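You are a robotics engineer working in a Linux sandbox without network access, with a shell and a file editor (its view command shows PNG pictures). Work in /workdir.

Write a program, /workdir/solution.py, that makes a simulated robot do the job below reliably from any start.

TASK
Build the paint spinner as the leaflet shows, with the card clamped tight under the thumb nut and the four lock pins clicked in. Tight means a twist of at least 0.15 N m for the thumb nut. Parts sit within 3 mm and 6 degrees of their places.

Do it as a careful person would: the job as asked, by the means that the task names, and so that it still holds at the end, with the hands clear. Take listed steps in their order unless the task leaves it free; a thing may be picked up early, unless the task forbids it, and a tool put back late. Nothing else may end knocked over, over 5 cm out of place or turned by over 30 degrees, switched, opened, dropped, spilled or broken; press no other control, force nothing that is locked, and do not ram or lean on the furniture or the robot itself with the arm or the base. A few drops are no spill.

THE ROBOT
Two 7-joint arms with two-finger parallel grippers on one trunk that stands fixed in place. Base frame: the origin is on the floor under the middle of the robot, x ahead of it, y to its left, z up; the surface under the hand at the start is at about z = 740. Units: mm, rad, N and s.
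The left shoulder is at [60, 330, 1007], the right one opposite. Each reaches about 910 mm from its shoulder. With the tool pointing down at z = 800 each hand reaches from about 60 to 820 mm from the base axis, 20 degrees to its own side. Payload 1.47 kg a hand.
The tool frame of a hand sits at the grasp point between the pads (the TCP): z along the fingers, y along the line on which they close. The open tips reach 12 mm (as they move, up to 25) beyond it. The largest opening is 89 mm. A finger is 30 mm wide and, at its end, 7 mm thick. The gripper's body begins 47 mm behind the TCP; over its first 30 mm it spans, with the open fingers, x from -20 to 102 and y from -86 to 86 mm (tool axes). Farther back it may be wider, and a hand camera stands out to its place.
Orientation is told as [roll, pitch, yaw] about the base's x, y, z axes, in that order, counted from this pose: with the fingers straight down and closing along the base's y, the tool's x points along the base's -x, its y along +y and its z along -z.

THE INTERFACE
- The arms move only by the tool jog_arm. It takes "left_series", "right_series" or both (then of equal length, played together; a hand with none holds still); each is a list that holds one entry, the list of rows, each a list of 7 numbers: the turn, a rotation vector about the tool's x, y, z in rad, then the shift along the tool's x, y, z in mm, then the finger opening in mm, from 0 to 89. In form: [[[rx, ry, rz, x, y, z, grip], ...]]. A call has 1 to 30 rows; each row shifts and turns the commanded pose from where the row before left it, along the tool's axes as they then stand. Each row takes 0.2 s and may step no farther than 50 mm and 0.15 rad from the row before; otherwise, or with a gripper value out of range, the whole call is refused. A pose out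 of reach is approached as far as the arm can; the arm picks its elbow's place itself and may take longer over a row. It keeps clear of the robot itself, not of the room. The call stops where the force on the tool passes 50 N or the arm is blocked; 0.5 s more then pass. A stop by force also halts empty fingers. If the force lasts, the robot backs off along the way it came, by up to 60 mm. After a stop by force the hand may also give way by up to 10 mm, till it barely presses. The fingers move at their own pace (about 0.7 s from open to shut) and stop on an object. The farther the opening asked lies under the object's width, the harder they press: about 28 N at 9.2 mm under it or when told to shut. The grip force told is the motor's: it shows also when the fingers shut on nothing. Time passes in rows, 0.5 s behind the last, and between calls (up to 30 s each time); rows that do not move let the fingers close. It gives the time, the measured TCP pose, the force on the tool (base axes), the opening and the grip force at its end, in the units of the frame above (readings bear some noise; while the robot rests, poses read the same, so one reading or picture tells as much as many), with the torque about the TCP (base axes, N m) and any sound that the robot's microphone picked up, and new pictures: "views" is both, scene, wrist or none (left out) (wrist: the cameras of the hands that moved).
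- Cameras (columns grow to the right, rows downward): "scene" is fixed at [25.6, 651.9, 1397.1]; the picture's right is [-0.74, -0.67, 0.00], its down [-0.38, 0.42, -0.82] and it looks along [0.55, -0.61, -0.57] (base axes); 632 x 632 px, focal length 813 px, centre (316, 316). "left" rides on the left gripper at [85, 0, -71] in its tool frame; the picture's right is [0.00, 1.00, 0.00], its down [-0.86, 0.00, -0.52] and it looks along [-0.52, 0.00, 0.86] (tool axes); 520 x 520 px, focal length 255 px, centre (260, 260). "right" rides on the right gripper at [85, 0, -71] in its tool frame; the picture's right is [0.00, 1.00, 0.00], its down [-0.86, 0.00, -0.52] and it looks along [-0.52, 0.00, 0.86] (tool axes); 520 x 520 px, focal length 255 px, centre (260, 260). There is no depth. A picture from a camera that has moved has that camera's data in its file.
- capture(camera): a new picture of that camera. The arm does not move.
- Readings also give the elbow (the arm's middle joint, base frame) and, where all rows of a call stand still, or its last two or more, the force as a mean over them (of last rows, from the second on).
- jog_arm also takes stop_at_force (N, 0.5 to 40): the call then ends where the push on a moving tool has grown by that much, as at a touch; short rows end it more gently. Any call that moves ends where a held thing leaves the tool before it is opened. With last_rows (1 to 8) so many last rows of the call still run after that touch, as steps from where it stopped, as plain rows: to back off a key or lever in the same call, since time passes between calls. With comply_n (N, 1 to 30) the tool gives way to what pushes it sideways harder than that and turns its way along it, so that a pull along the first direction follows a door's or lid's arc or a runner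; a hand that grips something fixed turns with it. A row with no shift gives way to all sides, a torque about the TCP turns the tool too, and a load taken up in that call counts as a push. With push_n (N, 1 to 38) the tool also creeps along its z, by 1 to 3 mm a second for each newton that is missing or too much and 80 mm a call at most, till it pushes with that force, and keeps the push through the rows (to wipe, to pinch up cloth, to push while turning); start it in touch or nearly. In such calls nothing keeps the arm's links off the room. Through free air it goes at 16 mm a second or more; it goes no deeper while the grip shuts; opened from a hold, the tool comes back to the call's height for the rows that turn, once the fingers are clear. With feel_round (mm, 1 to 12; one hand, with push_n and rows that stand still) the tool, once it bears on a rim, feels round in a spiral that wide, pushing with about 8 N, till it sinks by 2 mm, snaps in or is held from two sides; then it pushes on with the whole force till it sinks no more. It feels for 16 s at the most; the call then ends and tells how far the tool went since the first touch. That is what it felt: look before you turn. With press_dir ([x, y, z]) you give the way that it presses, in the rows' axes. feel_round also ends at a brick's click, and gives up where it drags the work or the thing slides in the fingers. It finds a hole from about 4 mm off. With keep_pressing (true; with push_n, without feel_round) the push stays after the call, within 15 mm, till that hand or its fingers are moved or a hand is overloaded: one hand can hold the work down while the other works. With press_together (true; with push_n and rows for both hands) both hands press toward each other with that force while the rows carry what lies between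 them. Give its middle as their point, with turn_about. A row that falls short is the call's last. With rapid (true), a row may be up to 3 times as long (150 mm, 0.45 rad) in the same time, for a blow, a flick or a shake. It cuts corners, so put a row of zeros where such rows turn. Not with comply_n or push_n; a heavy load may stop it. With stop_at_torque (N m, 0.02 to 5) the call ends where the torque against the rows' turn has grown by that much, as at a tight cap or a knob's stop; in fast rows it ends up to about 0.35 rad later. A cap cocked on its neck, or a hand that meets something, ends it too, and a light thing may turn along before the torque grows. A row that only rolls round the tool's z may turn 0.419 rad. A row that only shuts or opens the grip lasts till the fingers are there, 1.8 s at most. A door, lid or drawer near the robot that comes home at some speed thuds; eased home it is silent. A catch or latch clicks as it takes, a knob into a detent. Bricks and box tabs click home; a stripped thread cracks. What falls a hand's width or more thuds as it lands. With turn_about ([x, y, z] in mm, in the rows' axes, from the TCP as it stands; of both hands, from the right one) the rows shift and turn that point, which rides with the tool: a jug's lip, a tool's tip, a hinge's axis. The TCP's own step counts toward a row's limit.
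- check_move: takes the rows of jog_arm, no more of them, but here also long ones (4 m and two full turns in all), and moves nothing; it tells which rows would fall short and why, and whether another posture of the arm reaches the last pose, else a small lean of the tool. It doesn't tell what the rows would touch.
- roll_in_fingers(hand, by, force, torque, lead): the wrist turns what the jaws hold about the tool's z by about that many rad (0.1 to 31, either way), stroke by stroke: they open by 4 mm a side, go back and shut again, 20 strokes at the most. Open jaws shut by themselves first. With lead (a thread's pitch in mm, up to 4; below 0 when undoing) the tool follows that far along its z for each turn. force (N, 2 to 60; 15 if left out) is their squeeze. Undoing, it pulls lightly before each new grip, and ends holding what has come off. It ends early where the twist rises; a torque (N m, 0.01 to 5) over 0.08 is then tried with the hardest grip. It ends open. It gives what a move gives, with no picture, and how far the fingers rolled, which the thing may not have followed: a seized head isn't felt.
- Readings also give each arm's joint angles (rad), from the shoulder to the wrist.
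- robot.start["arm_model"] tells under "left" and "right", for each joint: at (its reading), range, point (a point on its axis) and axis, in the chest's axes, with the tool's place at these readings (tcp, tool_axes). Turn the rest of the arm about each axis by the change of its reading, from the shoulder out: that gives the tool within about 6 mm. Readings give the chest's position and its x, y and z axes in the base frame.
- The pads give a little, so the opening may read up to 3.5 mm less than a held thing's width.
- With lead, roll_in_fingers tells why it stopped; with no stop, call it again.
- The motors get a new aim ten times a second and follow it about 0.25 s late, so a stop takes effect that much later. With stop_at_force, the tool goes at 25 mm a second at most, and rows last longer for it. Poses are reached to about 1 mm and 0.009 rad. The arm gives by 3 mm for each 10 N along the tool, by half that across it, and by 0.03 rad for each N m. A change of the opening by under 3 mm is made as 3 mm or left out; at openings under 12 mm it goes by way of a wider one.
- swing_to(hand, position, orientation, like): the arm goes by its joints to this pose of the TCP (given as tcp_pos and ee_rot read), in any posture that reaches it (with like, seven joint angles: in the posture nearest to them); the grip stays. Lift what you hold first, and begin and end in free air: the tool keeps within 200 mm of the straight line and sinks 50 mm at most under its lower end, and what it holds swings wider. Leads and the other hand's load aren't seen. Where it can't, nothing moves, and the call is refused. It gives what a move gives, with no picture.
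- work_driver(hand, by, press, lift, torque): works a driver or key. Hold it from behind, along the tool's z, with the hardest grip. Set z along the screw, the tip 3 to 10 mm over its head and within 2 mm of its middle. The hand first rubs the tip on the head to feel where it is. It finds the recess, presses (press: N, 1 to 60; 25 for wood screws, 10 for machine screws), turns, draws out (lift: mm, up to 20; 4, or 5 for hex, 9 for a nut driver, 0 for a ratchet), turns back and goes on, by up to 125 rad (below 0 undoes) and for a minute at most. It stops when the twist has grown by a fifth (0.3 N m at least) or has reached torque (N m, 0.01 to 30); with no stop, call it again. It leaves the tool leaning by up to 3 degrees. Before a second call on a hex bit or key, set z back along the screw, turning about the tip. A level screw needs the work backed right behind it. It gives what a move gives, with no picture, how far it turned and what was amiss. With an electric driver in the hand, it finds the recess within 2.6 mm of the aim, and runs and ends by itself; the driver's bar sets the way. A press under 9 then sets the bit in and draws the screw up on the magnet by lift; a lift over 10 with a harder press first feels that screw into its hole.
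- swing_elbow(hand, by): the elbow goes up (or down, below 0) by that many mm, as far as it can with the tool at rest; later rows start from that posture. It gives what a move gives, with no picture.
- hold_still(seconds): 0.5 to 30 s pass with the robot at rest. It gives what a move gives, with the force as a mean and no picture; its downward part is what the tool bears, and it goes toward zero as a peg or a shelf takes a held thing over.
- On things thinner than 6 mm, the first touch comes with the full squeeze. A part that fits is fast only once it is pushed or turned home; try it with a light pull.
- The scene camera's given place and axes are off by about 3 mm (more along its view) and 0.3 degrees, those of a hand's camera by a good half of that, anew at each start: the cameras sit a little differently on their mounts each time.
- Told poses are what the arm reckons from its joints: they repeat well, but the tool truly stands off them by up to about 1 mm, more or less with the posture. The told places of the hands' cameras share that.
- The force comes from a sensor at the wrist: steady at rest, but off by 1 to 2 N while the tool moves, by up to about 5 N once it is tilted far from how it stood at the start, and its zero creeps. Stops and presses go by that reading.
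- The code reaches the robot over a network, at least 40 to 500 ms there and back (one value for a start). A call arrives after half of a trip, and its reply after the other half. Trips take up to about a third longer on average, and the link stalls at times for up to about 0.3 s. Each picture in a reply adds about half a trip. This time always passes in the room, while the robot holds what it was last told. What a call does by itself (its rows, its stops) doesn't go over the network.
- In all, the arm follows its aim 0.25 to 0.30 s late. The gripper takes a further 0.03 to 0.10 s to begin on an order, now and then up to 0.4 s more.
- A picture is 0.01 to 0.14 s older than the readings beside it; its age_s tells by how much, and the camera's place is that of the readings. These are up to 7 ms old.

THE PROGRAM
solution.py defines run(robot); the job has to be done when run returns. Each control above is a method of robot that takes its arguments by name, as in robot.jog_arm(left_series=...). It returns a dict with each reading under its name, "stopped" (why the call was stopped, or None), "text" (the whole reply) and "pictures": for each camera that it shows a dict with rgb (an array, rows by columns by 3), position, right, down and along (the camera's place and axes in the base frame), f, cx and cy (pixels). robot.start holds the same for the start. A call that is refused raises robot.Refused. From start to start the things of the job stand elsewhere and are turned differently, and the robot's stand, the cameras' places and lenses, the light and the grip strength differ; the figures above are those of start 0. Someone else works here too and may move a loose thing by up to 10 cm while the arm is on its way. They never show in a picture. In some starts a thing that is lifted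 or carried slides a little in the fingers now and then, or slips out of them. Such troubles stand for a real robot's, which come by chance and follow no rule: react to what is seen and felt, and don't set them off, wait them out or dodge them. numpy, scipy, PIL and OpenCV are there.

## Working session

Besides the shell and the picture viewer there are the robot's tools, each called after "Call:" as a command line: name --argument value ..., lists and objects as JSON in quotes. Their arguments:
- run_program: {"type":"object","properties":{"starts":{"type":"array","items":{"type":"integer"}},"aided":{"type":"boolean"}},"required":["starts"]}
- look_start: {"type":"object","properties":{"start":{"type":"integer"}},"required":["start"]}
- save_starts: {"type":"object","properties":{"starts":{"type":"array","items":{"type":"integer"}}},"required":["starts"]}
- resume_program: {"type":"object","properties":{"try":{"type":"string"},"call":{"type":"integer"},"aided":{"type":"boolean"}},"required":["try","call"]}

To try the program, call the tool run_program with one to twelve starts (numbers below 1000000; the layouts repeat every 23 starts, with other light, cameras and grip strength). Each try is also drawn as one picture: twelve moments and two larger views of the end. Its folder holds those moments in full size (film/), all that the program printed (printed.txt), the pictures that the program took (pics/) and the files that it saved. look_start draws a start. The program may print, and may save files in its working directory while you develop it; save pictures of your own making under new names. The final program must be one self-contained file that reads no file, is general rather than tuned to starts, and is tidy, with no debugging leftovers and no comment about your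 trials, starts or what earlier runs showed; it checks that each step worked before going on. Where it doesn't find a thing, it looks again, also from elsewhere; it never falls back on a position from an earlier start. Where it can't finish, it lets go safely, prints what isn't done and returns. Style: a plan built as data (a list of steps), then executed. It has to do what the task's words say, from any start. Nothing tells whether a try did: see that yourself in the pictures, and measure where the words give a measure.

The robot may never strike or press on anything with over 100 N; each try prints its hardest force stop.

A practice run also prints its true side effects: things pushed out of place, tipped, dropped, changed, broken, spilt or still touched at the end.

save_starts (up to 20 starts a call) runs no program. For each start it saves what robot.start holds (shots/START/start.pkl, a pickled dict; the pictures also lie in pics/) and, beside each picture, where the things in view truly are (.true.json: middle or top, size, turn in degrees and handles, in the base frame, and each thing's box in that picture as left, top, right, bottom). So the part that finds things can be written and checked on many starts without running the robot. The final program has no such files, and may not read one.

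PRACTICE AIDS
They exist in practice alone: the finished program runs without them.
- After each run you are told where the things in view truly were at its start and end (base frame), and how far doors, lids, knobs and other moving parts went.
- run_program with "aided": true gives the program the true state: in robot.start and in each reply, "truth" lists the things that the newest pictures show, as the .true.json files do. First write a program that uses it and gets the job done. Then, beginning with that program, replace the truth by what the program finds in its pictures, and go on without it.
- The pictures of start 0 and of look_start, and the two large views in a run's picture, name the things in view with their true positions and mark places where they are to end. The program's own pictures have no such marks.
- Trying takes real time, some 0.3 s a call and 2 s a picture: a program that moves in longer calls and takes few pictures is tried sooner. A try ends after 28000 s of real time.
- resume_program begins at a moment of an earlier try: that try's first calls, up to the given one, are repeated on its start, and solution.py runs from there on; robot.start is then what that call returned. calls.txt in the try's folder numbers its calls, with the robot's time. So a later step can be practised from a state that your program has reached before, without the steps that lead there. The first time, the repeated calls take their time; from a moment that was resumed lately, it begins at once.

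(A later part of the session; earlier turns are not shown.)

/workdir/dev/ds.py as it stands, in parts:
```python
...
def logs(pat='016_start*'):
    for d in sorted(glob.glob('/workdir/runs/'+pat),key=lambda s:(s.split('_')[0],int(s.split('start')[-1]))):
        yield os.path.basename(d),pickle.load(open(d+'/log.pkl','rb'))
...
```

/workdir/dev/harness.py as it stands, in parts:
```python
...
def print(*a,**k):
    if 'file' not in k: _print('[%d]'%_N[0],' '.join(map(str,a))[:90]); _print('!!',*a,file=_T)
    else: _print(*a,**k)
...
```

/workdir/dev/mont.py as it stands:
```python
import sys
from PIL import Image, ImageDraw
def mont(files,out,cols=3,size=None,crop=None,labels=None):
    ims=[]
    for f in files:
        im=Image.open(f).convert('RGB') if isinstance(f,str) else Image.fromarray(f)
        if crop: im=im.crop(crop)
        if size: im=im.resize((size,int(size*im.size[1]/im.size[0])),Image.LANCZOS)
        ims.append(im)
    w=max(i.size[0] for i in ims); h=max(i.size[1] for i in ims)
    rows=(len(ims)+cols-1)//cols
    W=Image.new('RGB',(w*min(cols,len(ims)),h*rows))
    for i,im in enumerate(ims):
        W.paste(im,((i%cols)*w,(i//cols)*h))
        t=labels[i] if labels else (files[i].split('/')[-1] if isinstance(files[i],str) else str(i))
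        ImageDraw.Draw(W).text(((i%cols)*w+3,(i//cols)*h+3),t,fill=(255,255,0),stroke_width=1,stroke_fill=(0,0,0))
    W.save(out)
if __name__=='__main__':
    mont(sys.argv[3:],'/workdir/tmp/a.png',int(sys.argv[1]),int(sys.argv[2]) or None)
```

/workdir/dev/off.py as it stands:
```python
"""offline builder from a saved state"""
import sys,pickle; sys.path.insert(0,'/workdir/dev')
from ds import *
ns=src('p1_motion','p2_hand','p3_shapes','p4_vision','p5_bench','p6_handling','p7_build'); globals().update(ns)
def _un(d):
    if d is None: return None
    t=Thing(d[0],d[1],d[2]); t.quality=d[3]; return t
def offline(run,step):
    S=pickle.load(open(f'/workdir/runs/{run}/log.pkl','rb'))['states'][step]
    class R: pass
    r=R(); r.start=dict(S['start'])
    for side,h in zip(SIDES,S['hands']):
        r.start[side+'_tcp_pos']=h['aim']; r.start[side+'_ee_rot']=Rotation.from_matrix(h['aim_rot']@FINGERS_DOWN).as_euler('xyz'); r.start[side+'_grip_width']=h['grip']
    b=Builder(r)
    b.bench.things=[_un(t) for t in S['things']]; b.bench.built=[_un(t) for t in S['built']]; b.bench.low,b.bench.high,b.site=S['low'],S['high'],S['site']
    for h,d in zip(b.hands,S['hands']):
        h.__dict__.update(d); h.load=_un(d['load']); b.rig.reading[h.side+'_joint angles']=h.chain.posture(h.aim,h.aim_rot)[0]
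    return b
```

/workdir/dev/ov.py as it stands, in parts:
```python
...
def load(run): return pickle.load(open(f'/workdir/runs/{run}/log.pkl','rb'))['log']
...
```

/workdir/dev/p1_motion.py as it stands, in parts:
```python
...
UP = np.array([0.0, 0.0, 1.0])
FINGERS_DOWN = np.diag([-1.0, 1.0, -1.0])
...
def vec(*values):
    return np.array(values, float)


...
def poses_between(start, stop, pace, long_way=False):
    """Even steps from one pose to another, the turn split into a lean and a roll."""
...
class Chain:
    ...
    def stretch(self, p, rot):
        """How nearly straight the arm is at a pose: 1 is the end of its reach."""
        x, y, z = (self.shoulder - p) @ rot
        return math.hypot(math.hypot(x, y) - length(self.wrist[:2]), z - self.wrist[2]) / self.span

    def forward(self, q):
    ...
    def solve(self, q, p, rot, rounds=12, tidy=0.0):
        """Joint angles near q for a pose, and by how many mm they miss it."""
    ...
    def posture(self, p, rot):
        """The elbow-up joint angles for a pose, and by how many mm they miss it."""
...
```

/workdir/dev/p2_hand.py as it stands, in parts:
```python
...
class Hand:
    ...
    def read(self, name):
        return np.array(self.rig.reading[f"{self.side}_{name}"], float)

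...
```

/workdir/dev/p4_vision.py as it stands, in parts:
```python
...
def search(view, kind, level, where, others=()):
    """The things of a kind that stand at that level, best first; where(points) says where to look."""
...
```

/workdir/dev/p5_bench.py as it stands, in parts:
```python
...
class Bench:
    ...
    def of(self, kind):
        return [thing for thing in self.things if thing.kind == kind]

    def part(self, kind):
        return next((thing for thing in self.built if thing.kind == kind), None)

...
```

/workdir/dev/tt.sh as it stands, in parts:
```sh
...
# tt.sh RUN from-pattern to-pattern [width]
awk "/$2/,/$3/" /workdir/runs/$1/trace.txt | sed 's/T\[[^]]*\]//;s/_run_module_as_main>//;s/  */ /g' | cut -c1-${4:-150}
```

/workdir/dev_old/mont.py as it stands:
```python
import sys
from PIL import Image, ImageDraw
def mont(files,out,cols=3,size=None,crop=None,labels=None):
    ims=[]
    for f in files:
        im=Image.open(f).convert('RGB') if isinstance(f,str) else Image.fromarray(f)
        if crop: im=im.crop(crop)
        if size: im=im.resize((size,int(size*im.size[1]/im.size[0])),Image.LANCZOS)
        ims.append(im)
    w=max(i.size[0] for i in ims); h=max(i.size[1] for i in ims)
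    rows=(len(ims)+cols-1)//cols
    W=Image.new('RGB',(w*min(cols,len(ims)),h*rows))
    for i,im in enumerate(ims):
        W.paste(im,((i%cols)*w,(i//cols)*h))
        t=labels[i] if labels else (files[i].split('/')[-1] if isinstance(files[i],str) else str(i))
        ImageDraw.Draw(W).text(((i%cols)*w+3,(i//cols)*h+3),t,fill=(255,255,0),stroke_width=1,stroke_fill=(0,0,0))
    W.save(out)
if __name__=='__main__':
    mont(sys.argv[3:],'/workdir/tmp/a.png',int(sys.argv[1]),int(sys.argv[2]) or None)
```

```bash
cd /workdir; for s in 1 4 7 10; do echo "-- $s"; grep -B4 "met something" runs/031_start$s/trace.txt | sed 's/  */ /g' | cut -c1-260; done
```

```text
-- 1
 look #58 call 440 right q[-0.35 0.63 0.26 1.79 -0.22 0.74 -0.99]
 fit note_load pin p[ 628.9 -403.62 746.6 ] moved [-0.26 -0.19 -0. ] turned 0.0 tilt 0.0 q0.83 err [-0.7 -1.1 -0.4] tilt90 dyaw -90.3
 441 643s r set_aside>take>shift p[ 631.3 -398.7 789.2] w14.1 F[ 0. -0.5 -0.1] T[ 0.04 -0.01 -0.01] q[-0.4 0.6 0.3 1.8 -0.2 0.8 -1. ] 
 442 646s r put_aside>set_down>travel p[ 595.5 -266.8 877.4] w0.0 F[-0.4 -0.8 0.4] T[ 0.09 -0.06 0. ] q[-0.2 0.3 0.4 1.9 -0.1 0.9 -0.7] heard: thud | stopped in row 10 (right hand): the held thing left the tool; the commanded pose is now the measured one
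!! click a pin into the far right lug: the right hand met something on its way
-- 4
 look #40 call 237 right q[-0.07 0.33 0.04 2.26 -0.03 0.55 -0.01]
 fit note_load nut p[ 526.88 -341.65 740. ] moved [ 1.6 0.15 -0. ] turned 0.0 tilt 0.0 q0.47 err [ 1.9 -0.7 -0.7] tilt0
 238 357s r seat>take>shift p[ 524.9 -341.8 789.8] w31.6 F[-0.2 0. 0.5] T[-0.03 -0.02 0. ] q[-0.1 0.3 0. 2.3 -0. 0.6 -0. ] 
 239 360s r _run_module_as_main>seat>travel p[610.5 -81.8 867. ] w0.0 F[-0.5 0.4 0.1] T[-0.07 -0.07 0.02] q[ 0.3 0.6 0.2 1.6 -0.1 1. 0.1] stopped in row 12 (right hand): the held thing left the tool; the commanded pose is now the measured one
!! put the thumb nut on the stud: the right hand met something on its way
-- 7
 look #23 call 124 right q[ 0.7 -0.08 0.04 2.66 -0.9 0.37 1.56]
 fit measure card p[456.61 -67.95 758. ] moved [ 0.95 -0.19 0. ] turned 0.0 tilt 0.0 q0.84 err [-0.4 0. -0.4] tilt0
 fit measure card p[456.61 -67.95 758. ] moved [ 0.31 -0.19 0. ] turned 0.0 tilt 0.0 q0.84 err [-0.4 0. -0.4] tilt0
 125 181s r place_card>take_card>travel p[ 429.4 -121.3 799.9] w19.9 F[-2.6 -0.1 -0.8] T[ 0.06 -0.27 -0.29] q[-1.1 0.9 1. 2.7 -1.1 -0.2 1. ] the right forearm leant on something, up to 77 N | hardest press of base, trunk or arm so far: 76 N | stops so far: 1 |
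!! put the card on the stud: the right hand met something on its way
-- 10
 look #10 call 58 left q[ 0.16 0.51 -0.23 1.95 0.17 0.7 0.88]
 fit note_load tub p[655.9 330.97 740. ] moved [-0.62 0.46 0. ] turned 0.0 tilt 0.0 q0.71 err [-0.1 -0. 0. ] tilt0 dyaw -0.6
 59 97s l seat>take>shift p[600.3 362.8 799.5] w5.3 F[ 0.2 0.1 -1.2] T[ 0.02 0.09 -0.01] q[ 0.2 0.5 -0.2 1.9 0.2 0.8 0.9] 
 60 99s l _run_module_as_main>seat>travel p[599.5 336.6 834.6] w0.0 F[0.3 0.6 0.5] T[-0.05 0.02 0. ] q[ 0.2 0.4 -0.2 1.9 0.1 0.8 0.9] stopped in row 4 (left hand): the held thing left the tool; the commanded pose is now the measured one
!! put the drip tub on the boss: the left hand met something on its way
```

```bash
cd /workdir; awk '/== STEP 8/,/!!/' runs/031_start9/trace.txt | sed 's/  */ /g' | grep -v "grip_nut>set_grip\|run_down>shift\|run_down>set_grip" | cut -c1-170 | tail -62
```

```text
 212 305s r run_down>grip_nut>shift p[550.9 -76.4 814.6] w0.0 F[1.5 0.6 0. ] T[0.05 0.15 0.24] q[-0.2 0.7 0.3 2. 1.4 1.2 -1. ] stopped in row 7 (right hand): F; 
 214 310s l tighten_nut>run_down>roll p[551.2 -9.3 838.9] w32.3 F[ 1.5 -0.3 0. ] T[0.09 0.04 0.04] q[ 0. 0.7 0.8 1.6 -0.6 1. -2.4] 
 215 311s r _run_module_as_main>tighten_nut>run_down p[549.3 -76.6 819.1] w0.0 F[ 1.9 0.8 -0.7] T[0.06 0.16 0.26] q[-0.2 0.7 0.3 2. 1.4 1.2 -1. ] 
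 217 315s l tighten_nut>run_down>roll p[551.1 -9.8 838.8] w40.0 F[ 0.5 -0.1 0.2] T[0.01 0.06 0.01] q[ 0.8 0.6 -0.2 1.7 0.2 0.9 2.5] 
 218 316s l tighten_nut>run_down>settle p[551.9 -9.3 838.9] w40.0 F[0.4 0.2 0.2] T[-0.04 0.06 0.01] q[ 0.8 0.6 -0.2 1.6 0.2 0.9 2.5] 
 220 319s r run_down>grip_nut>shift p[550. -76.3 814.9] w0.0 F[ 1.7 0.9 -0.3] T[0.09 0.15 0.24] q[-0.2 0.7 0.3 2. 1.4 1.2 -1. ] stopped in row 8 (right hand): F; 
 222 324s l tighten_nut>run_down>roll p[551.2 -9.3 837.2] w31.7 F[ 0.7 -1.2 0.4] T[0.1 0.07 0.04] q[ 0. 0.7 0.7 1.6 -0.5 1. -2.4] 
 223 324s r _run_module_as_main>tighten_nut>run_down p[549.5 -76.1 819.1] w0.0 F[ 1.4 0.8 -0.7] T[0.05 0.13 0.2 ] q[-0.2 0.7 0.3 2. 1.4 1.2 -1. ] 
 225 329s l tighten_nut>run_down>roll p[551.1 -10.1 837. ] w39.6 F[ 0.2 0.1 -0.1] T[-0.01 0.02 0.01] q[ 0.8 0.6 -0.2 1.6 0.2 0.9 2.5] 
 226 330s l tighten_nut>run_down>settle p[552.1 -8.3 836.9] w39.6 F[ 0.2 0.3 -0.2] T[-0.04 0.03 0.01] q[ 0.8 0.6 -0.2 1.6 0.2 0.9 2.5] 
 227 331s l tighten_nut>run_down>settle p[551.1 -9.8 838.1] w39.6 F[0.2 0.3 0.3] T[-0.04 0.03 0.01] q[ 0.8 0.6 -0.2 1.6 0.2 0.9 2.5] 
 228 332s l tighten_nut>run_down>settle p[552.2 -9.4 837.2] w39.6 F[ 0. -0.2 0.1] T[0.03 0. 0.02] q[ 0.8 0.6 -0.2 1.6 0.2 0.9 2.5] 
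 229 332s l tighten_nut>run_down>settle p[552.1 -8.6 837.2] w39.6 F[0.4 0.2 0.3] T[-0.03 0.06 0.02] q[ 0.8 0.6 -0.2 1.6 0.2 0.9 2.5] 
 231 336s r run_down>grip_nut>shift p[550.1 -76.2 815.1] w0.0 F[1.9 0.7 0. ] T[0.06 0.16 0.26] q[-0.2 0.7 0.3 2. 1.4 1.2 -1. ] stopped in row 8 (right hand): F; 
 233 340s l tighten_nut>run_down>roll p[550.9 -8.8 835.7] w31.9 F[ 0.4 -0.4 0.1] T[0.09 0.07 0.04] q[ 0. 0.7 0.7 1.6 -0.5 1. -2.4] 
 234 341s r _run_module_as_main>tighten_nut>run_down p[550.3 -77.2 819.6] w0.0 F[ 1.7 0.6 -0.4] T[0.02 0.15 0.24] q[-0.2 0.7 0.3 2. 1.4 1.2 -1. ] 
 236 345s l tighten_nut>run_down>roll p[551.4 -9.4 835.9] w40.0 F[ 0.3 0.1 -0.1] T[-0.02 0.05 0.01] q[ 0.8 0.6 -0.3 1.7 0.2 0.9 2.5] 
 237 346s l tighten_nut>run_down>settle p[551.7 -9.1 835.9] w40.0 F[0.3 0.3 0. ] T[-0.05 0.04 0.02] q[ 0.8 0.6 -0.3 1.6 0.2 0.9 2.5] 
 239 349s r run_down>grip_nut>shift p[550.6 -77.2 814.8] w0.0 F[1.8 0.9 0.2] T[0.05 0.15 0.26] q[-0.2 0.7 0.3 2. 1.4 1.2 -1. ] stopped in row 8 (right hand): F; 
 241 353s l tighten_nut>run_down>roll p[550.9 -9.1 834.5] w32.3 F[ 0.6 -0.3 0.1] T[0.11 0.06 0.03] q[ 0. 0.7 0.7 1.6 -0.5 1. -2.4] 
 242 354s r _run_module_as_main>tighten_nut>run_down p[550.3 -75.8 819.3] w0.0 F[ 1.7 0.6 -0.4] T[0.02 0.14 0.24] q[-0.2 0.7 0.3 2. 1.4 1.2 -1. ] 
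 244 359s l tighten_nut>run_down>roll p[550.8 -9.7 834.3] w40.0 F[0. 0.2 0.3] T[-0.02 0.01 0.01] q[ 0.8 0.6 -0.3 1.7 0.2 0.9 2.5] 
 245 359s l tighten_nut>run_down>settle p[552. -8.7 834.4] w40.0 F[0.2 0.2 0.2] T[-0.04 0.03 0.02] q[ 0.8 0.6 -0.3 1.6 0.2 0.9 2.5] 
 246 360s l tighten_nut>run_down>settle p[551.7 -8.6 835.3] w40.0 F[0.3 0.2 0.2] T[-0.03 0.05 0.02] q[ 0.8 0.6 -0.3 1.7 0.2 0.9 2.5] 
 247 361s l tighten_nut>run_down>settle p[551.7 -9.8 835.3] w40.0 F[ 0.4 0.2 -0.1] T[-0.05 0.06 0.02] q[ 0.8 0.6 -0.3 1.6 0.2 0.9 2.5] 
 248 362s l tighten_nut>run_down>settle p[551.5 -8.7 834. ] w40.0 F[0.5 0. 0. ] T[0. 0.08 0.02] q[ 0.8 0.6 -0.3 1.6 0.2 0.9 2.5] 
 250 365s r run_down>grip_nut>shift p[550.7 -75.9 815. ] w0.0 F[1.3 0.6 0.2] T[0.03 0.13 0.17] q[-0.2 0.7 0.3 2. 1.4 1.2 -1. ] stopped in row 8 (right hand): F; 
 252 370s l tighten_nut>run_down>roll p[551.4 -9.3 833.4] w31.7 F[ 0.2 -0.1 0.4] T[0.01 0.08 0. ] q[ 0.1 0.7 0.7 1.6 -0.5 1. -2.4] stopped in row 14 (left hand): the torq
 253 370s r _run_module_as_main>tighten_nut>run_down p[549.7 -76.5 819.7] w0.0 F[ 1.5 0.8 -0.4] T[0.02 0.14 0.2 ] q[-0.2 0.7 0.3 2. 1.4 1.2 -1. ] 
 255 375s l tighten_nut>run_down>roll p[551.6 -9.4 833.4] w40.5 F[0.3 0.1 0. ] T[-0.01 0.06 0.03] q[ 0.8 0.6 -0.3 1.6 0.2 1. 2.5] 
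 256 377s l tighten_nut>pull_tight>roll p[552. -9.1 833.4] w40.5 F[-0.1 -0.7 -0.1] T[ 0.1 -0.02 0.02] q[ 0.6 0.6 0. 1.6 -0. 0.9 0.9] 
 twist [0.02 0.05 0.02] holder [ 1.5 0.8 -0.4] [550. -76.5 819.9]
 259 381s r pull_tight>grip_nut>shift p[550. -76.6 814.6] w0.0 F[1.7 1. 0. ] T[0.03 0.15 0.23] q[-0.2 0.7 0.3 2. 1.4 1.2 -1. ] stopped in row 7 (right hand): F; 
 260 382s l tighten_nut>pull_tight>shift p[551.6 -9.7 833.4] w31.9 F[-1.9 1.6 5.2] T[0.04 0.11 0.02] q[ 0.6 0.6 0. 1.6 -0. 0.9 0.9] 
 261 385s r tighten_nut>pull_tight>press p[550.3 -76.6 812.8] w0.0 F[-1.2 -2. 10. ] T[0.2 0.22 0.36] q[-0.2 0.7 0.3 2. 1.4 1.2 -1. ] 
 262 386s l tighten_nut>pull_tight>roll p[551.7 -10.2 833.2] w31.9 F[-0.8 0.5 4.7] T[0.35 0.09 0.19] q[ 0.6 0.6 0.1 1.6 -0. 1. 0.8] 
 twist [0.3 0.08 0.15] holder [-1. -1.7 8.7] [550.3 -76.6 812.8]
 264 387s l tighten_nut>pull_tight>roll p[551.6 -10.2 833.2] w31.9 F[-1. 0.8 4.7] T[0.3 0.16 0.2 ] q[ 0.6 0.6 0.1 1.6 -0.1 0.9 0.8] 
 twist [0.29 0.12 0.16] holder [-1.2 -1.6 8.6] [550.2 -76.6 812.8]
 266 389s l tighten_nut>pull_tight>roll p[551.7 -10.3 833.2] w31.9 F[-0.1 -1.2 3.4] T[0.23 0.09 0.23] q[ 0.5 0.6 0.1 1.6 -0.1 0.9 0.7] 
 twist [0.25 0.07 0.19] holder [-1.2 -1.6 8.5] [550. -76.4 812.8]
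 268 391s l tighten_nut>pull_tight>roll p[551.7 -10.2 833.1] w31.9 F[-1. 0.7 4.8] T[0.3 0.08 0.23] q[ 0.5 0.6 0.1 1.6 -0.1 0.9 0.7] 
 twist [0.31 0.07 0.18] holder [-1.7 -1.6 8.5] [549.9 -76.6 812.7]
 270 393s l tighten_nut>pull_tight>roll p[551.7 -10.2 833.2] w31.9 F[-0.7 0.2 4.6] T[0.27 0.08 0.26] q[ 0.5 0.6 0.1 1.6 -0.1 0.9 0.6] 
 twist [0.24 0.1 0.21] holder [-2.2 -1.6 8.5] [549.6 -76.4 812.6]
 272 395s l tighten_nut>pull_tight>roll p[551.7 -10.1 833.2] w31.9 F[-0.2 -0.7 3.5] T[0.2 0.07 0.27] q[ 0.5 0.6 0.1 1.6 -0.1 0.9 0.6] 
 twist [0.19 0.09 0.23] holder [-2.7 -1.2 8.8] [549.2 -75.9 812.6]
 274 397s l tighten_nut>pull_tight>roll p[551.9 -10.2 833.2] w31.9 F[ 0.3 -1.1 3.9] T[ 0.19 -0.01 0.27] q[ 0.5 0.6 0.1 1.6 -0.1 0.9 0.5] 
 twist [0.19 0.02 0.22] holder [-2.9 -0.9 8.6] [549. -75.6 812.6]
 276 399s r _run_module_as_main>tighten_nut>pull_tight p[550.8 -76.6 819. ] w0.0 F[ 1.5 0.8 -0.6] T[0.05 0.14 0.21] q[-0.2 0.7 0.3 2. 1.4 1.2 -1. ] 
 277 400s l tighten_nut>pull_tight>settle p[552. -9.9 833.3] w31.9 F[-0.8 0.8 4.1] T[-0.05 0.09 0.01] q[ 0.5 0.6 0.1 1.6 -0.1 0.9 0.5] 
 278 400s l tighten_nut>pull_tight>settle p[551.9 -10. 833.4] w31.9 F[ 0.3 -0.5 2.6] T[-0.05 0.06 0.01] q[ 0.5 0.6 0.1 1.6 -0.1 0.9 0.5] 
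 279 401s l tighten_nut>pull_tight>settle p[551.7 -9.7 833.4] w31.9 F[ 0.6 -1.2 2.7] T[-0.11 0.05 0.02] q[ 0.5 0.6 0.1 1.6 -0.1 0.9 0.5] 
 280 402s l tighten_nut>pull_tight>set_grip p[551.2 -8.1 831.4] w40.0 F[0.3 0.3 0. ] T[-0.04 0.05 0.02] q[ 0.5 0.6 0.1 1.6 -0.1 0.9 0.5] 
 281 403s r _run_module_as_main>tighten_nut>shift p[ 550. -106. 831.3] w0.0 F[ 2.1 1.2 -0.6] T[0.03 0.16 0.29] q[-0.2 0.6 0.2 2. 1.4 1.2 -1. ] 
 282 405s l _run_module_as_main>tighten_nut>shift p[550.5 -8. 875.6] w40.0 F[ 0. 0.3 -0.5] T[-0.04 0.01 0.02] q[ 0.5 0.5 0.1 1.6 -0.1 1. 0.5] 
 283 408s r tighten_nut>park>travel p[ 497.8 -418.3 960.4] w0.0 F[ 0. -0.4 0.9] T[0.06 0. 0. ] q[-0.2 -0.1 -0. 2.1 -0. 1.1 -0.2] 
 284 409s r tighten_nut>park>travel p[ 498.1 -418.1 960. ] w0.0 F[-0.1 -0.3 1. ] T[ 0.05 -0.02 -0.01] q[-0.2 -0.1 -0. 2.1 -0. 1.1 -0.2] 
 look #38 call 286 left q[ 0.5 0.52 0.12 1.6 -0.07 1.04 0.52]
 fit follow_spinner tub p[550.32 -9.05 762. ] moved [0.39 0.24 0. ] turned 0.1 tilt 0.0 q0.54 err [-0.7 -0.1 0. ] tilt0 dyaw 0.5
 fit watch_nut nut p[552.44 -9.05 805.26] moved [ 0.35 -0.13 -0.71] turned 0.0 tilt 0.0 q0.91 err [ 1.4 -0.1 2.5] tilt0
!! tighten the thumb nut: the nut is not tight
```

```bash
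cd /workdir; awk '/== STEP 10/,/!!/' runs/031_start8/trace.txt | sed 's/  */ /g;s/T\[[^]]*\]//' | cut -c1-165 | tail -48
```

```text
 381 587s r stand_pin>touch_lug>travel p[578.1 -61.8 861. ] w22.1 F[-0.5 0.2 0.3]  q[ 0.1 0.5 0.4 1.7 -0.2 1. 2.7] 
 look #47 call 383 right q[ 0.14 0.52 0.41 1.7 -0.24 0.98 2.73]
 fit follow_spinner collar p[641.02 0.3 787. ] moved [-0.28 -0.31 0. ] turned 0.1 tilt 0.0 q0.82 err [0. 0.3 0.4] tilt0 dyaw -0.1
 384 590s r stand_pin>touch_lug>set_grip p[577.8 -62. 860.6] w0.0 F[-0.5 0. 0.1]  q[ 0.1 0.5 0.4 1.7 -0.2 1. 2.7] 
 385 591s r stand_pin>touch_lug>settle p[577.6 -61.3 823.3] w0.0 F[-0.4 0.1 0.1]  q[ 0.2 0.6 0.4 1.7 -0.3 0.9 2.7] 
 387 595s r stand_pin>touch_lug>shift p[577.5 -61.3 820.4] w0.0 F[-0.7 -0.1 0.5]  q[ 0.2 0.6 0.4 1.7 -0.3 0.9 2.7] stopped in row 9 (right hand): F; 
 look #48 call 389 left q[ 0.47 1. -0.17 0.79 0.15 1.37 1.09]
 fit <genexpr> pin p[699.97 55.5 852.5 ] moved [ 0.01 -0.01 0.28] turned 0.0 tilt 90.0 q0.96 err [-0. -0.5 1.2] tilt1 dyaw -49.5
 fit <genexpr> pin p[699.97 55.49 852.44] moved [ 0.03 -0.03 3.22] turned 0.0 tilt 90.0 q0.96 err [-0. -0.5 1.1] tilt1 dyaw -49.5
 fit <genexpr> pin p[699.93 55.54 846.22] moved [0. 0. 0.] turned 0.0 tilt 90.0 q0.00 err [-0.1 -0.5 -5.1] tilt1 dyaw -49.5
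 fit <genexpr> pin p[699.91 55.55 843.22] moved [0. 0. 0.] turned 0.0 tilt 90.0 q0.00 err [-0.1 -0.4 -8.1] tilt1 dyaw -49.5
 fit follow_spinner collar p[641.31 -0.55 787. ] moved [ 0.28 -0.85 0. ] turned 0.0 tilt 0.0 q0.76 err [ 0.3 -0.6 0.4] tilt0 dyaw -0.1
 390 598s l _run_module_as_main>lock>stand_pin p[705.9 59.9 843.3] w13.6 F[ 0. -0.6 0.1]  q[ 0.5 1. -0.2 0.9 0.2 1.3 1.1] 
 look #49 call 392 left q[ 0.47 1.01 -0.17 0.87 0.15 1.28 1.08]
 fit <genexpr> pin p[700.27 54.7 816.83] moved [ 0.01 -0.01 0.41] turned 0.0 tilt 90.0 q0.96 err [ 0.3 -0.3 1.5] tilt1 dyaw -49.5
 fit <genexpr> pin p[700.27 54.7 816.69] moved [ 0.02 -0.03 3.27] turned 0.0 tilt 90.0 q0.96 err [ 0.3 -0.3 1.3] tilt1 dyaw -49.5
 fit <genexpr> pin p[700.23 54.74 810.42] moved [0. 0. 0.] turned 0.0 tilt 90.0 q0.00 err [ 0.2 -0.3 -4.9] tilt1 dyaw -49.5
 fit <genexpr> pin p[700.21 54.75 807.42] moved [0. 0. 0.] turned 0.0 tilt 90.0 q0.00 err [ 0.2 -0.2 -7.9] tilt1 dyaw -49.5
 fit follow_spinner collar p[641.54 -0.4 787. ] moved [0.23 0.16 0. ] turned 0.0 tilt 0.0 q0.79 err [-0.5 -0.4 0.4] tilt0 dyaw -0.1
 393 601s l lock>stand_pin>settle p[706.3 59.9 835.8] w13.6 F[ 0.3 -0.5 0.1]  q[ 0.5 1. -0.2 0.9 0.2 1.3 1.1] 
 395 604s l stand_pin>bear_down>move_together p[706. 59.7 834.7] w13.6 F[-0.3 -0.5 0.2]  q[ 0.5 1. -0.2 0.9 0.2 1.3 1.1] 
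 395 604s r stand_pin>bear_down>move_together p[578.1 -61.8 820.3] w0.0 F[-1.3 -0.5 2.6]  q[ 0.2 0.6 0.4 1.7 -0.3 0.9 2.7] 
 396 606s l stand_pin>bear_down>move_together p[706.8 60.5 832.5] w13.6 F[-0.2 -0.6 0.3]  q[ 0.5 1. -0.2 0.9 0.2 1.3 1.1] 
 396 606s r stand_pin>bear_down>move_together p[578.1 -61.8 820.3] w0.0 F[-1.1 -0.5 2.6]  q[ 0.2 0.6 0.4 1.7 -0.3 0.9 2.7] 
 397 608s l stand_pin>bear_down>move_together p[707. 60.4 831.5] w13.6 F[-0.2 -0.7 0.4]  q[ 0.5 1. -0.2 0.9 0.2 1.3 1.1] 
 397 608s r stand_pin>bear_down>move_together p[577.3 -61.2 820.5] w0.0 F[-0.7 -0.6 2.8]  q[ 0.2 0.6 0.4 1.7 -0.3 0.9 2.7] 
 398 610s l stand_pin>bear_down>move_together p[705.9 59.8 830.7] w13.6 F[ 0.1 -0.4 0.2]  q[ 0.5 1. -0.2 0.9 0.2 1.3 1.1] 
 398 610s r stand_pin>bear_down>move_together p[577.4 -61.3 820.5] w0.0 F[-0.7 0.3 2.6]  q[ 0.2 0.6 0.4 1.7 -0.3 0.9 2.7] 
 399 612s l stand_pin>bear_down>move_together p[706. 59.8 830.2] w13.6 F[-0.1 -0.4 2.4]  q[ 0.5 1. -0.2 0.9 0.2 1.3 1.1] 
 399 612s r stand_pin>bear_down>move_together p[577.4 -61.3 820.5] w0.0 F[-0.7 0.5 2.7]  q[ 0.2 0.6 0.4 1.7 -0.3 0.9 2.7] 
 400 614s l stand_pin>bear_down>move_together p[705.9 60.2 830.1] w13.6 F[ 0.3 -1.3 4.6]  q[ 0.5 1. -0.2 0.9 0.2 1.2 1.1] 
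 400 614s r stand_pin>bear_down>move_together p[577.5 -61.5 820.5] w0.0 F[-0.9 0.7 2.8]  q[ 0.2 0.6 0.4 1.7 -0.3 0.9 2.7] 
 401 616s l stand_pin>bear_down>move_together p[705.9 60.2 830.1] w13.6 F[-1.3 -0.5 8.3]  q[ 0.5 1. -0.2 0.9 0.2 1.2 1.1] 
 401 616s r stand_pin>bear_down>move_together p[577.3 -61.6 820.6] w0.0 F[-0.2 0.2 5. ]  q[ 0.2 0.6 0.4 1.7 -0.3 0.9 2.7] 
 402 618s l stand_pin>bear_down>move_together p[705.9 60.2 830.1] w13.6 F[-0.4 0. 10.7]  q[ 0.5 1. -0.2 0.9 0.2 1.2 1.1] 
 402 618s r stand_pin>bear_down>move_together p[577.3 -61.6 820.6] w0.0 F[-1. -0.3 6.7]  q[ 0.2 0.6 0.4 1.7 -0.3 0.9 2.7] 
 403 620s l stand_pin>bear_down>move_together p[706.2 59.9 830.1] w13.6 F[-1.1 -0.5 12.6]  q[ 0.5 1. -0.2 0.9 0.2 1.3 1.1] 
 403 620s r stand_pin>bear_down>move_together p[577.3 -61.6 820.6] w0.0 F[-0.8 -0.1 6.6]  q[ 0.2 0.6 0.4 1.7 -0.3 0.9 2.7] 
 404 622s l stand_pin>bear_down>move_together p[706.1 60. 830.1] w13.6 F[-0.9 0.2 15.5]  q[ 0.5 1. -0.2 0.9 0.2 1.3 1.1] 
 404 622s r stand_pin>bear_down>move_together p[577.3 -61.7 820.5] w0.0 F[-2.6 -0.1 9.9]  q[ 0.2 0.6 0.4 1.7 -0.3 0.9 2.7] 
 405 624s l stand_pin>bear_down>move_together p[706.7 60.4 830.3] w13.6 F[ 0. -0.8 0.8]  q[ 0.5 1. -0.2 0.9 0.2 1.3 1.1] 
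 405 624s r stand_pin>bear_down>move_together p[577.2 -62. 820.3] w0.0 F[-0.6 -0.1 0.9]  q[ 0.2 0.6 0.4 1.7 -0.3 0.9 2.7] 
 406 625s l stand_pin>let_go>set_grip p[706.6 60.4 830.2] w23.5 F[-0.1 -0.5 0.4]  q[ 0.5 1. -0.2 0.9 0.2 1.2 1.1] 
 407 626s l stand_pin>let_go>shift p[706.7 60.3 860.2] w23.5 F[-0.1 -0.6 0.3]  q[ 0.5 1. -0.2 0.8 0.1 1.3 1.1] 
 look #50 call 409 left q[ 0.47 1.01 -0.17 0.83 0.15 1.32 1.09]
 fit follow_spinner collar p[641.04 0.01 787. ] moved [-0.5 0.41 0. ] turned 0.2 tilt 0.0 q0.73 err [0. 0. 0.4] tilt0 dyaw -0.3
 fit touch_lug pin p[700.96 55.23 803.51] moved [0. 0. 0.] turned 0.0 tilt 90.0 q0.00 err [ 4. -1.8 53.2] tilt180 dyaw 119.6
!! click a pin into the far left lug: the far left pin is not in its hole
```

```bash
cd /workdir; cat > tmp/z.py <<'EOF'
import sys; sys.path.insert(0,'/workdir/dev')
from off import *
for run,step in (('031_start1',12),('031_start10',13),('031_start10',14),('031_start8',12)):
    b=offline(run,step); print(run,b.bench.part('tub').p,[ (t.p[:2],round(math.degrees(t.yaw))) for t in b.bench.of('pin')],[h.load and h.load.kind for h in b.hands])
b=offline('031_start7',6); h=b.hands[1]
print(h.chain.low,h.chain.high)
for q in ([0.7,-0.08,0.04,2.66,-0.9,0.37,1.56],[-1.1,0.9,1.,2.7,-1.1,-0.2,1.]):
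    p,R,pts,ax=h.chain.forward(np.array(q)); print(p,R[:,2]); print(pts)
print(h.chain.stretch(vec(770,-280,800),FINGERS_DOWN),h.chain.span)
EOF
python3 tmp/z.py; grep -n "place_card\|take_card\|!!" runs/031_start7/trace.txt | head -14 | sed 's/  */ /g;s/T\[[^]]*\]//' | cut -c1-330
```

```text
031_start1 [590.52 -50.2  762.  ] [(array([702.49, -28.37]), -71)] [None, None]
031_start10 [590.43   0.48 762.  ] [(array([718.03, -95.73]), -139)] [None, None]
031_start10 [590.43   0.48 762.  ] [(array([718.21, -95.72]), -141)] [None, None]
031_start8 [640.15   1.22 762.  ] [(array([783.87,  66.78]), -32)] [None, None]
[-3.05 -2.02 -3.05 -0.05 -3.05 -1.66 -3.05] [3.05 2.06 3.05 3.16 3.05 3.11 3.05]
[368.83 -68.19 830.74] [ 0.42 -0.   -0.91]
[[  59.93 -329.81 1007.1 ]
 [  59.93 -329.81 1007.1 ]
 [  41.98 -344.88 1299.21]
 [  80.64 -309.6  1303.32]
 [ 264.41 -143.   1054.71]
 [ 264.41 -143.   1054.71]
 [ 306.01  -67.48  966.62]]
[ 404.31 -102.37  801.05] [ 0.19  0.76 -0.62]
[[  59.93 -329.81 1007.1 ]
 [  59.93 -329.81 1007.1 ]
 [ 164.06 -534.38 1189.28]
 [ 211.4  -530.01 1167.  ]
 [ 308.52 -319.17  903.46]
 [ 308.52 -319.17  903.46]
 [ 375.25 -215.95  894.13]]
0.9819498231516429 648.8258940981843
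180: 121 170s l take_card>park>travel p[500. 420. 959.5] w21.3 F[ 0.1 -0.5 0.4]  q[-0.2 -0.1 -0.1 2.1 -0. 1.1 -0.2] 
181: 122 174s r place_card>take_card>travel p[370. -68. 832.7] w0.0 F[-1.3 -1.4 1.1]  q[ 0.7 -0.1 0. 2.7 -0.9 0.4 1.6] 
185: 125 181s r place_card>take_card>travel p[ 429.4 -121.3 799.9] w19.9 F[-2.6 -0.1 -0.8]  q[-1.1 0.9 1. 2.7 -1.1 -0.2 1. ] the right forearm leant on something, up to 77 N | hardest press of base, trunk or arm so far: 76 N | stops so far: 1 | 
186:!! put the card on the stud: the right hand met something on its way
187: 126 184s r place_card>take_card>travel p[371.3 -68.2 832.6] w0.0 F[-1.6 -1.7 0.5]  q[-1.2 0.2 1.9 2.6 -1.1 0.5 1.7] hardest press of base, trunk or arm so far: 76 N | stops so far: 1
191: 129 189s r place_card>take_card>travel p[ 436.6 -141.5 800.4] w19.9 F[-3. 0.8 -0.7]  q[-2.5 -0.9 2.4 2.4 -1.3 -1.5 1.8] hardest press of base, trunk or arm so far: 76 N | stops so far: 1
192: 130 190s r place_card>take_card>travel p[ 436.7 -141.7 782.9] w19.9 F[-2.5 0.5 -0.8]  q[-2.5 -0.9 2.4 2.4 -1.3 -1.5 1.8] hardest press of base, trunk or arm so far: 76 N | stops so far: 1
193: 131 191s r _run_module_as_main>place_card>take_card p[ 436.5 -141.6 770.9] w19.9 F[-2.6 0.4 -0.5]  q[-2.6 -1. 2.4 2.4 -1.2 -1.5 1.7] hardest press of base, trunk or arm so far: 76 N | stops so far: 1
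195: fit take_card card p[455.99 -65.74 758. ] moved [-0.27 2.41 0. ] turned 0.0 tilt 0.0 q0.92 err [-1. 2.3 -0.4] tilt0
196: 134 194s r _run_module_as_main>place_card>take_card p[ 442.1 -120.6 770.6] w19.9 F[-2.6 0.3 -0.8]  q[-2.5 -1. 2.5 2.3 -1.2 -1.5 1.8] hardest press of base, trunk or arm so far: 76 N | stops so far: 1
197: 135 195s r place_card>take_card>set_grip p[ 442.5 -120.3 772.4] w8.7 F[-2.9 0.2 3.7]  q[-2.5 -1. 2.5 2.3 -1.2 -1.5 1.8] hardest press of base, trunk or arm so far: 76 N | stops so far: 1
198: 136 198s r _run_module_as_main>place_card>take_card p[ 441.3 -120.6 797.8] w1.7 F[-2.6 0.6 -0.7]  q[-2.7 -1. 2.7 2.3 -1.2 -1.7 1.6] hardest press of base, trunk or arm so far: 76 N | stops so far: 1
199: 137 200s r _run_module_as_main>place_card>take_card p[ 441.4 -120.3 838.2] w1.7 F[-2.6 0.6 -0.8]  q[-2.9 -0.9 2.8 2.3 -1.3 -1.7 1.6] hardest press of base, trunk or arm so far: 76 N | stops so far: 1
200: 138 204s l _run_module_as_main>place_card>travel p[599.2 129.4 878.6] w0.0 F[0. 0. 0.6]  q[-0.1 0.6 0.3 1.6 0.3 1.2 -2. ] hardest press of base, trunk or arm so far: 76 N | stops so far: 1
```

```bash
cd /workdir; sed -n '123,127p' runs/031_start7/calls.txt | cut -c1-600; ls runs/031_start7/film; grep -l "leant" runs/*/trace.txt
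```

```text
123 175.6 s hold_still
124 175.7 s capture
125 181.1 s jog_arm
126 184.2 s jog_arm
127 185.3 s hold_still
00_0s.png
01_33s.png
02_80s.png
03_116s.png
04_170s.png
05_247s.png
06_379s.png
07_524s.png
08_647s.png
09_757s.png
10_935s.png
11_1042s.png
runs/031_start7/trace.txt
```

View /workdir/runs/031_start7/film.png

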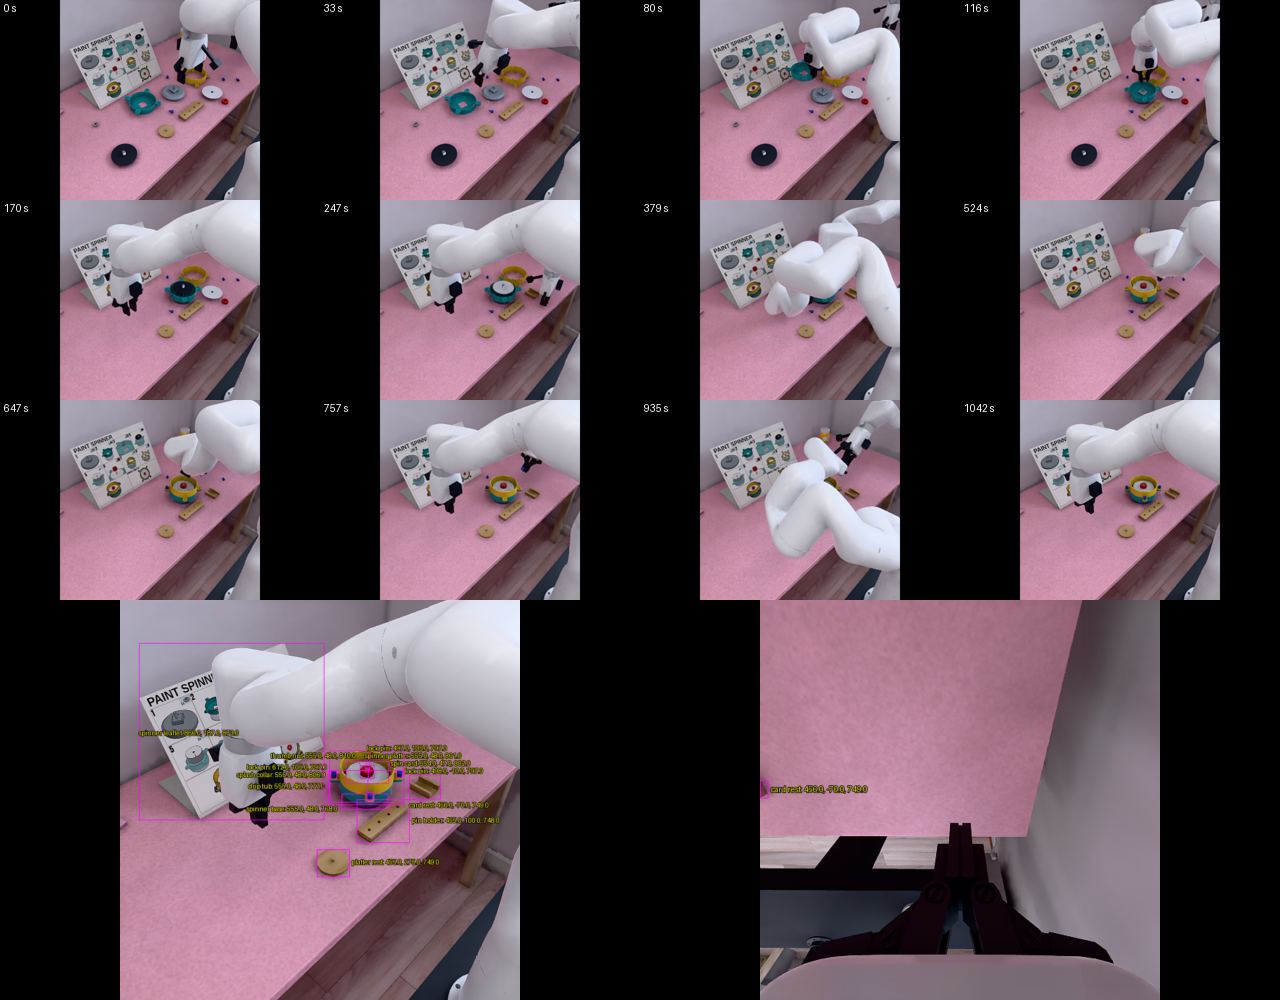

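```bash
cd /workdir; cat > dev/t_elbow.py <<'EOF'
import sys,re; sys.path.insert(0,'/workdir/dev')
from off import *
for name,d in logs(sys.argv[1]):
    st=max(d['states']); b=offline(name,st); worst={}
    for l in open(f'/workdir/runs/{name}/trace.txt'):
        m=re.match(r'\s+(\d+) \d+s ([lr]) (\S+) .*q\[([^\]]*)\]',l)
        if not m: continue
        h=b.hands['lr'.index(m[2])]; q=np.array(m[4].split(),float); pts=h.chain.forward(q)[2]
        out=max(h.outward*pts[i][1] for i in (2,3,4))
        if out>worst.get(m[2],(0,))[0]: worst[m[2]]=(round(out),m[1],m[3].replace('_run_module_as_main>','')[:22])
        if min(pts[3][2],pts[4][2])<worst.get('z',(9e9,))[0]: worst['z']=(round(min(pts[3][2],pts[4][2])),m[1])
    print(name,b.bench.low[1],b.bench.high[1],*worst.items())
EOF
python3 dev/t_elbow.py '03[01]_*' | tr -d "'(),"; python3 - <<'EOF'
import sys; sys.path.insert(0,'/workdir/dev')
from off import *
b=offline('031_start7',6); h=b.hands[1]
q=np.array([0.7,-0.08,0.04,2.66,-0.9,0.37,1.56]); p0,R0=h.chain.forward(q)[:2]
p1,R1=h.chain.forward(np.array([-2.5,-0.9,2.4,2.4,-1.3,-1.5,1.8]))[:2]
print('posture',h.chain.posture(p1,R1))
for P in poses_between((p0+40*UP,R0),(p1+60*UP,R1),35)[::2]:
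    q=h.chain.solve(q,*P,rounds=5)[0]; print(q,h.chain.forward(q)[2][3])
EOF
```

```text
030_start0 -615.0 595.0 l 409 27 take>park>travel z 911 578 r 527 136 place_card>take_card
030_start1 -615.0 545.0 l 407 339 find>park>travel z 921 172 r 572 153 place_card>take_card
030_start2 -610.0 595.0 l 411 538 take>park>travel z 896 150 r 620 132 place_card>take_card
030_start4 -610.0 605.0 l 412 12 survey z 1217 27 r 419 28 withdraw>park>travel
030_start5 -620.0 595.0 l 498 555 pass_pin>let_go>shift z 859 143 r 626 127 place_card>take_card
030_start6 -615.0 600.0 l 409 27 withdraw>park>travel z 1199 18 r 448 24 survey
031_start1 -615.0 545.0 l 434 492 pass_pin>park>travel z 921 171 r 538 158 place_card>take_card
031_start4 -610.0 610.0 l 487 102 seat>take>shift z 874 207 r 628 201 place_card>take_card
031_start6 -615.0 600.0 l 409 27 take>park>travel z 880 178 r 566 157 place_card>travel
031_start7 -550.0 615.0 l 550 649 pass_pin>let_go>shift z 793 153 r 534 125 place_card>take_card>t
031_start8 -595.0 610.0 l 415 471 take>park>travel z 908 148 r 573 434 pass_pin>let_go>shift
031_start9 -620.0 595.0 l 407 27 take>park>travel z 902 151 r 578 136 place_card>travel
031_start10 -610.0 615.0 l 429 514 take>park>travel z 922 285 r 529 156 place_card>take_card
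031_start11 -595.0 615.0 l 534 581 pass_pin>let_go>shift z 920 148 r 477 149 place_card>take_card
posture (array([ 0.13,  0.21,  0.01,  2.6 ,  1.66,  0.89, -1.09]), 0.000725774707356117)
[ 0.71 -0.23 -0.03  2.73 -0.66  0.31  1.31] [  49.12 -341.42 1304.31]
[ 0.94 -0.24 -0.42  2.85 -0.4   0.03  1.  ] [  63.49 -360.75 1303.1 ]
[ 1.56 -0.4  -1.18  2.89 -0.11 -0.1   0.59] [ 107.56 -426.32 1284.59]
[ 1.7  -0.71 -1.54  2.87 -0.16 -0.06  0.4 ] [ 135.6  -510.67 1231.04]
[ 1.66 -1.   -1.72  2.78 -0.19  0.11  0.27] [ 134.42 -574.98 1158.52]
```

```bash
cd /workdir; cat > dev/t_pin.py <<'EOF'
import sys,re,glob
for f in sorted(glob.glob('/workdir/runs/'+sys.argv[1]+'/trace.txt')):
    L=open(f).read().split('\n'); print(f.split('/')[-2]); i=0
    while i<len(L):
        m=re.match(r'\s+(\d+) \d+s ([lr]) lock>stand_pin>settle p\[([^\]]*)\]',L[i])
        if m and 'stand_pin>settle' not in L[i+1]:
            side=m[2]; z0=float(m[3].split()[2]); out=[]
            e=[l for l in L[i-14:i] if ' pin p' in l and 'q0.00' not in l][-1:]; c=[l for l in L[i-4:i] if 'collar p' in l][-1:]
            err=lambda e:re.search(r'err (\[[^\]]*\])',e[0])[1].replace('  ',' ') if e else ''
            i+=1
            while 'bear_down' in L[i] or 'let_go' in L[i] or 'touch_lug' in L[i] or 'look' in L[i] or 'fit ' in L[i]:
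                k=re.match(r'\s+\d+ \d+s ([lr]) (\S+) p\[([^\]]*)\] w\S+ F\[([^\]]*)\]',L[i])
                if k and k[1]==side:
                    F=float(k[4].split()[2])
                    if 'bear' in k[2] and F>1.5: out.append('%.1f:%.0f%s'%(z0-float(k[3].split()[2]),F,'*' if 'snap' in L[i] else ''))
                    if 'let_go>shift' in k[2]: out.append('|')
                i+=1
            print(' ',m[1],side,'z%.1f'%z0,'pin',err(e),'col',err(c),' '.join(out[:16]),'FAIL' if L[i].startswith('!!') else '')
        else: i+=1
EOF
python3 dev/t_pin.py '031_start[48671]' | cut -c1-200; python3 dev/ov.py 031_start8 4 300 49:0 49:4 50:full 55:full
```

```text
031_start1
  385 l z836.2 pin [ 0.7 -0.8 0.4] col [ 0.4 -0.2 0.4] 2.9:4 3.2:7 3.4:8 3.6:11 3.7:13 3.8:15 5.6:16 5.6:3 | -3.4:3 -3.6:5 -3.2:7 -2.3:9 -2.3:11 -2.0:13 -1.2:16 
  507 r z836.2 pin [ 0.5 -0.7 0.8] col [ 0.4 -0.8 0.4] 1.3:2 1.9:4 2.4:5 3.1:7 4.7:8 4.8:10 5.2:12 5.6:14 6.1:18 | -0.4:3 -0.3:5 -0.3:7 -0.2:11 -0.1:13 -0.1:15 
031_start4
  475 l z836.2 pin [1.1 0.6 1.7] col [1. 0.3 0.4] 1.6:4 1.8:6 1.9:7 2.3:10 2.4:12 2.6:15 2.7:17 
  490 l z836.1 pin  col  1.2:2 1.8:3 1.9:6 2.1:8 2.3:11 2.5:13 2.6:15 
  505 l z837.0 pin  col  1.3:2 1.3:5 1.4:8 1.4:10 1.4:12 1.5:15 1.5:17 1.5:2 
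  517 l z837.1 pin  col  1.5:2 2.7:3 2.9:6 3.0:6 3.1:9 3.2:11 3.3:14 3.5:15 3.6:18 
  531 l z836.0 pin  col  2.0:4 2.1:6 1.8:8 1.9:10 2.1:12 2.3:16 
  543 l z836.3 pin  col  2.6:2 5.1:3 5.1:6 5.1:8 5.7:10 6.1:12 6.3:14 6.7:16 | -1.2:2 -1.1:5 -0.9:8 -0.9:10 -0.7:12 -0.6:14 0.1:17 
  625 r z833.9 pin [ 0.6 -1.6 -0.5] col [ 0.9 -0.9 0.4] 2.5:2 3.3:3 3.9:5 4.7:8 5.9:8 | -3.0:2 -2.9:4 -2.8:8 -2.7:9 -2.2:11 -1.9:14 -1.2:15 -0.7:18 -0.8:19 -0.3:21 
  704 l z835.6 pin [ 0.7 -0.2 1.1] col [1.1 0.7 0.4] 2.3:3 2.6:4 2.9:6 3.6:8 5.3:9 5.4:12 5.9:14 6.2:16 | -2.0:2 -1.9:4 -1.9:8 -1.7:11 -1.7:14 -1.6:16 -1.4:19 
  791 r z835.4 pin [-0.3 -2.3 0.3] col [-1.4 -2.4 0.4] 2.5:2 3.0:4 4.0:5 5.4:6 5.8:9 6.3:11 7.0:14 7.0:2 | -0.6:2 -0.5:4 -0.3:7 -0.1:11 0.0:13 0.3:15 0.8:18 
031_start6
  389 l z835.6 pin [0.1 1.4 0.6] col [1.2 1.3 0.4] 1.4:5 1.6:5 1.8:7 2.0:10 2.2:12 2.5:16 2.1:2 
  404 l z836.4 pin  col  2.7:3 2.9:3 3.1:6 3.1:8 3.2:10 3.4:14 6.0:12 6.3:14 6.9:17 | -0.8:4 -0.8:6 -0.6:9 -0.5:12 -0.4:14 -0.3:16 
  484 r z834.5 pin [ 0.4 -0.2 1.3] col [0.2 0.4 0.4] 1.4:3 1.6:5 1.8:8 1.9:10 1.9:11 2.1:13 5.0:13 5.6:16 | -2.5:4 -2.4:6 -2.3:8 -2.2:12 -2.1:14 -1.6:16 -1.2:19 
  565 l z836.3 pin [-0.1 0.7 1.1] col [0.2 1.3 0.4] 3.8:3 4.1:5 5.1:7 6.2:8 6.5:10 7.2:13 | -1.2:2 -1.1:5 -1.0:8 -0.9:10 -0.6:13 -0.2:15 0.5:18 4.2:15* 3.9:3 
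  659 r z835.3 pin [-0.7 -0.7 1.5] col [-0.8 0.6 0.4] 1.0:2 1.9:4 2.3:5 3.2:7 4.9:8 5.1:11 5.8:14 6.2:17 | -1.4:2 -1.3:6 -0.9:10 -0.8:12 -0.7:15 -0.6:17 -0.1:21 
031_start7
  397 l z835.5 pin [1.1 0.9 2. ] col [1.2 0.1 0.4] 0.4:2 0.8:4 1.3:6 2.3:9 2.8:11 4.4:12 4.6:15 4.7:18 4.7:3 | -2.8:3 -2.7:7 -2.5:9 -2.4:12 -2.1:14 -2.1:16 
  477 r z836.4 pin [ 0.7 -1.3 2.4] col [ 0.4 -0.6 0.4] 1.3:2 2.1:4 2.6:6 3.3:9 4.9:9 5.1:12 5.4:14 6.0:17 5.9:2 | -1.5:2 -1.5:4 -1.4:7 -1.0:9 -0.8:11 -0.8:11 
  558 l z836.2 pin [-0.1 1.2 2.3] col [1.4 0.6 0.4] 0.4:2 1.6:4 2.5:6 3.6:7 4.8:10 5.1:12 5.8:15 9.3:13* 9.3:3 | 2.4:3 2.9:6 3.0:10 3.5:13 3.8:15 3.8:20 
  670 r z836.0 pin [-0.4 -1.9 2.4] col [-0.4 0.1 0.4] 3.1:3 4.6:4 5.0:5 5.9:8 6.8:11 10.0:9* | 3.1:4 3.3:7 3.7:10 3.9:12 3.9:17 4.0:19 4.0:21 4.1:26 4.2:28 
031_start8
  393 l z835.8 pin [ 0.3 -0.3 1.3] col [-0.5 -0.4 0.4] 5.6:2 5.7:5 5.7:8 5.7:11 5.7:13 5.7:16 | FAIL
  453 l z836.8 pin [0.8 0.7 1.2] col [-0. -0.6 0.4] 5.0:2 5.0:5 5.0:8 5.1:10 5.1:13 5.1:15 5.2:18 | FAIL
  522 l z836.3 pin [0.6 0.4 2.4] col [ 0.1 -0.5 0.4] 4.5:2 4.5:5 4.5:7 4.6:10 4.6:12 4.6:15 4.6:18 4.6:3 
  536 l z835.5 pin  col  3.9:2 3.8:4 3.8:7 3.8:9 3.8:11 3.9:15 4.0:17 | -4.1:3 -3.9:5 -3.6:8 -3.1:10 -3.0:11 -2.2:14 -1.9:15 -1.5:19 
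```

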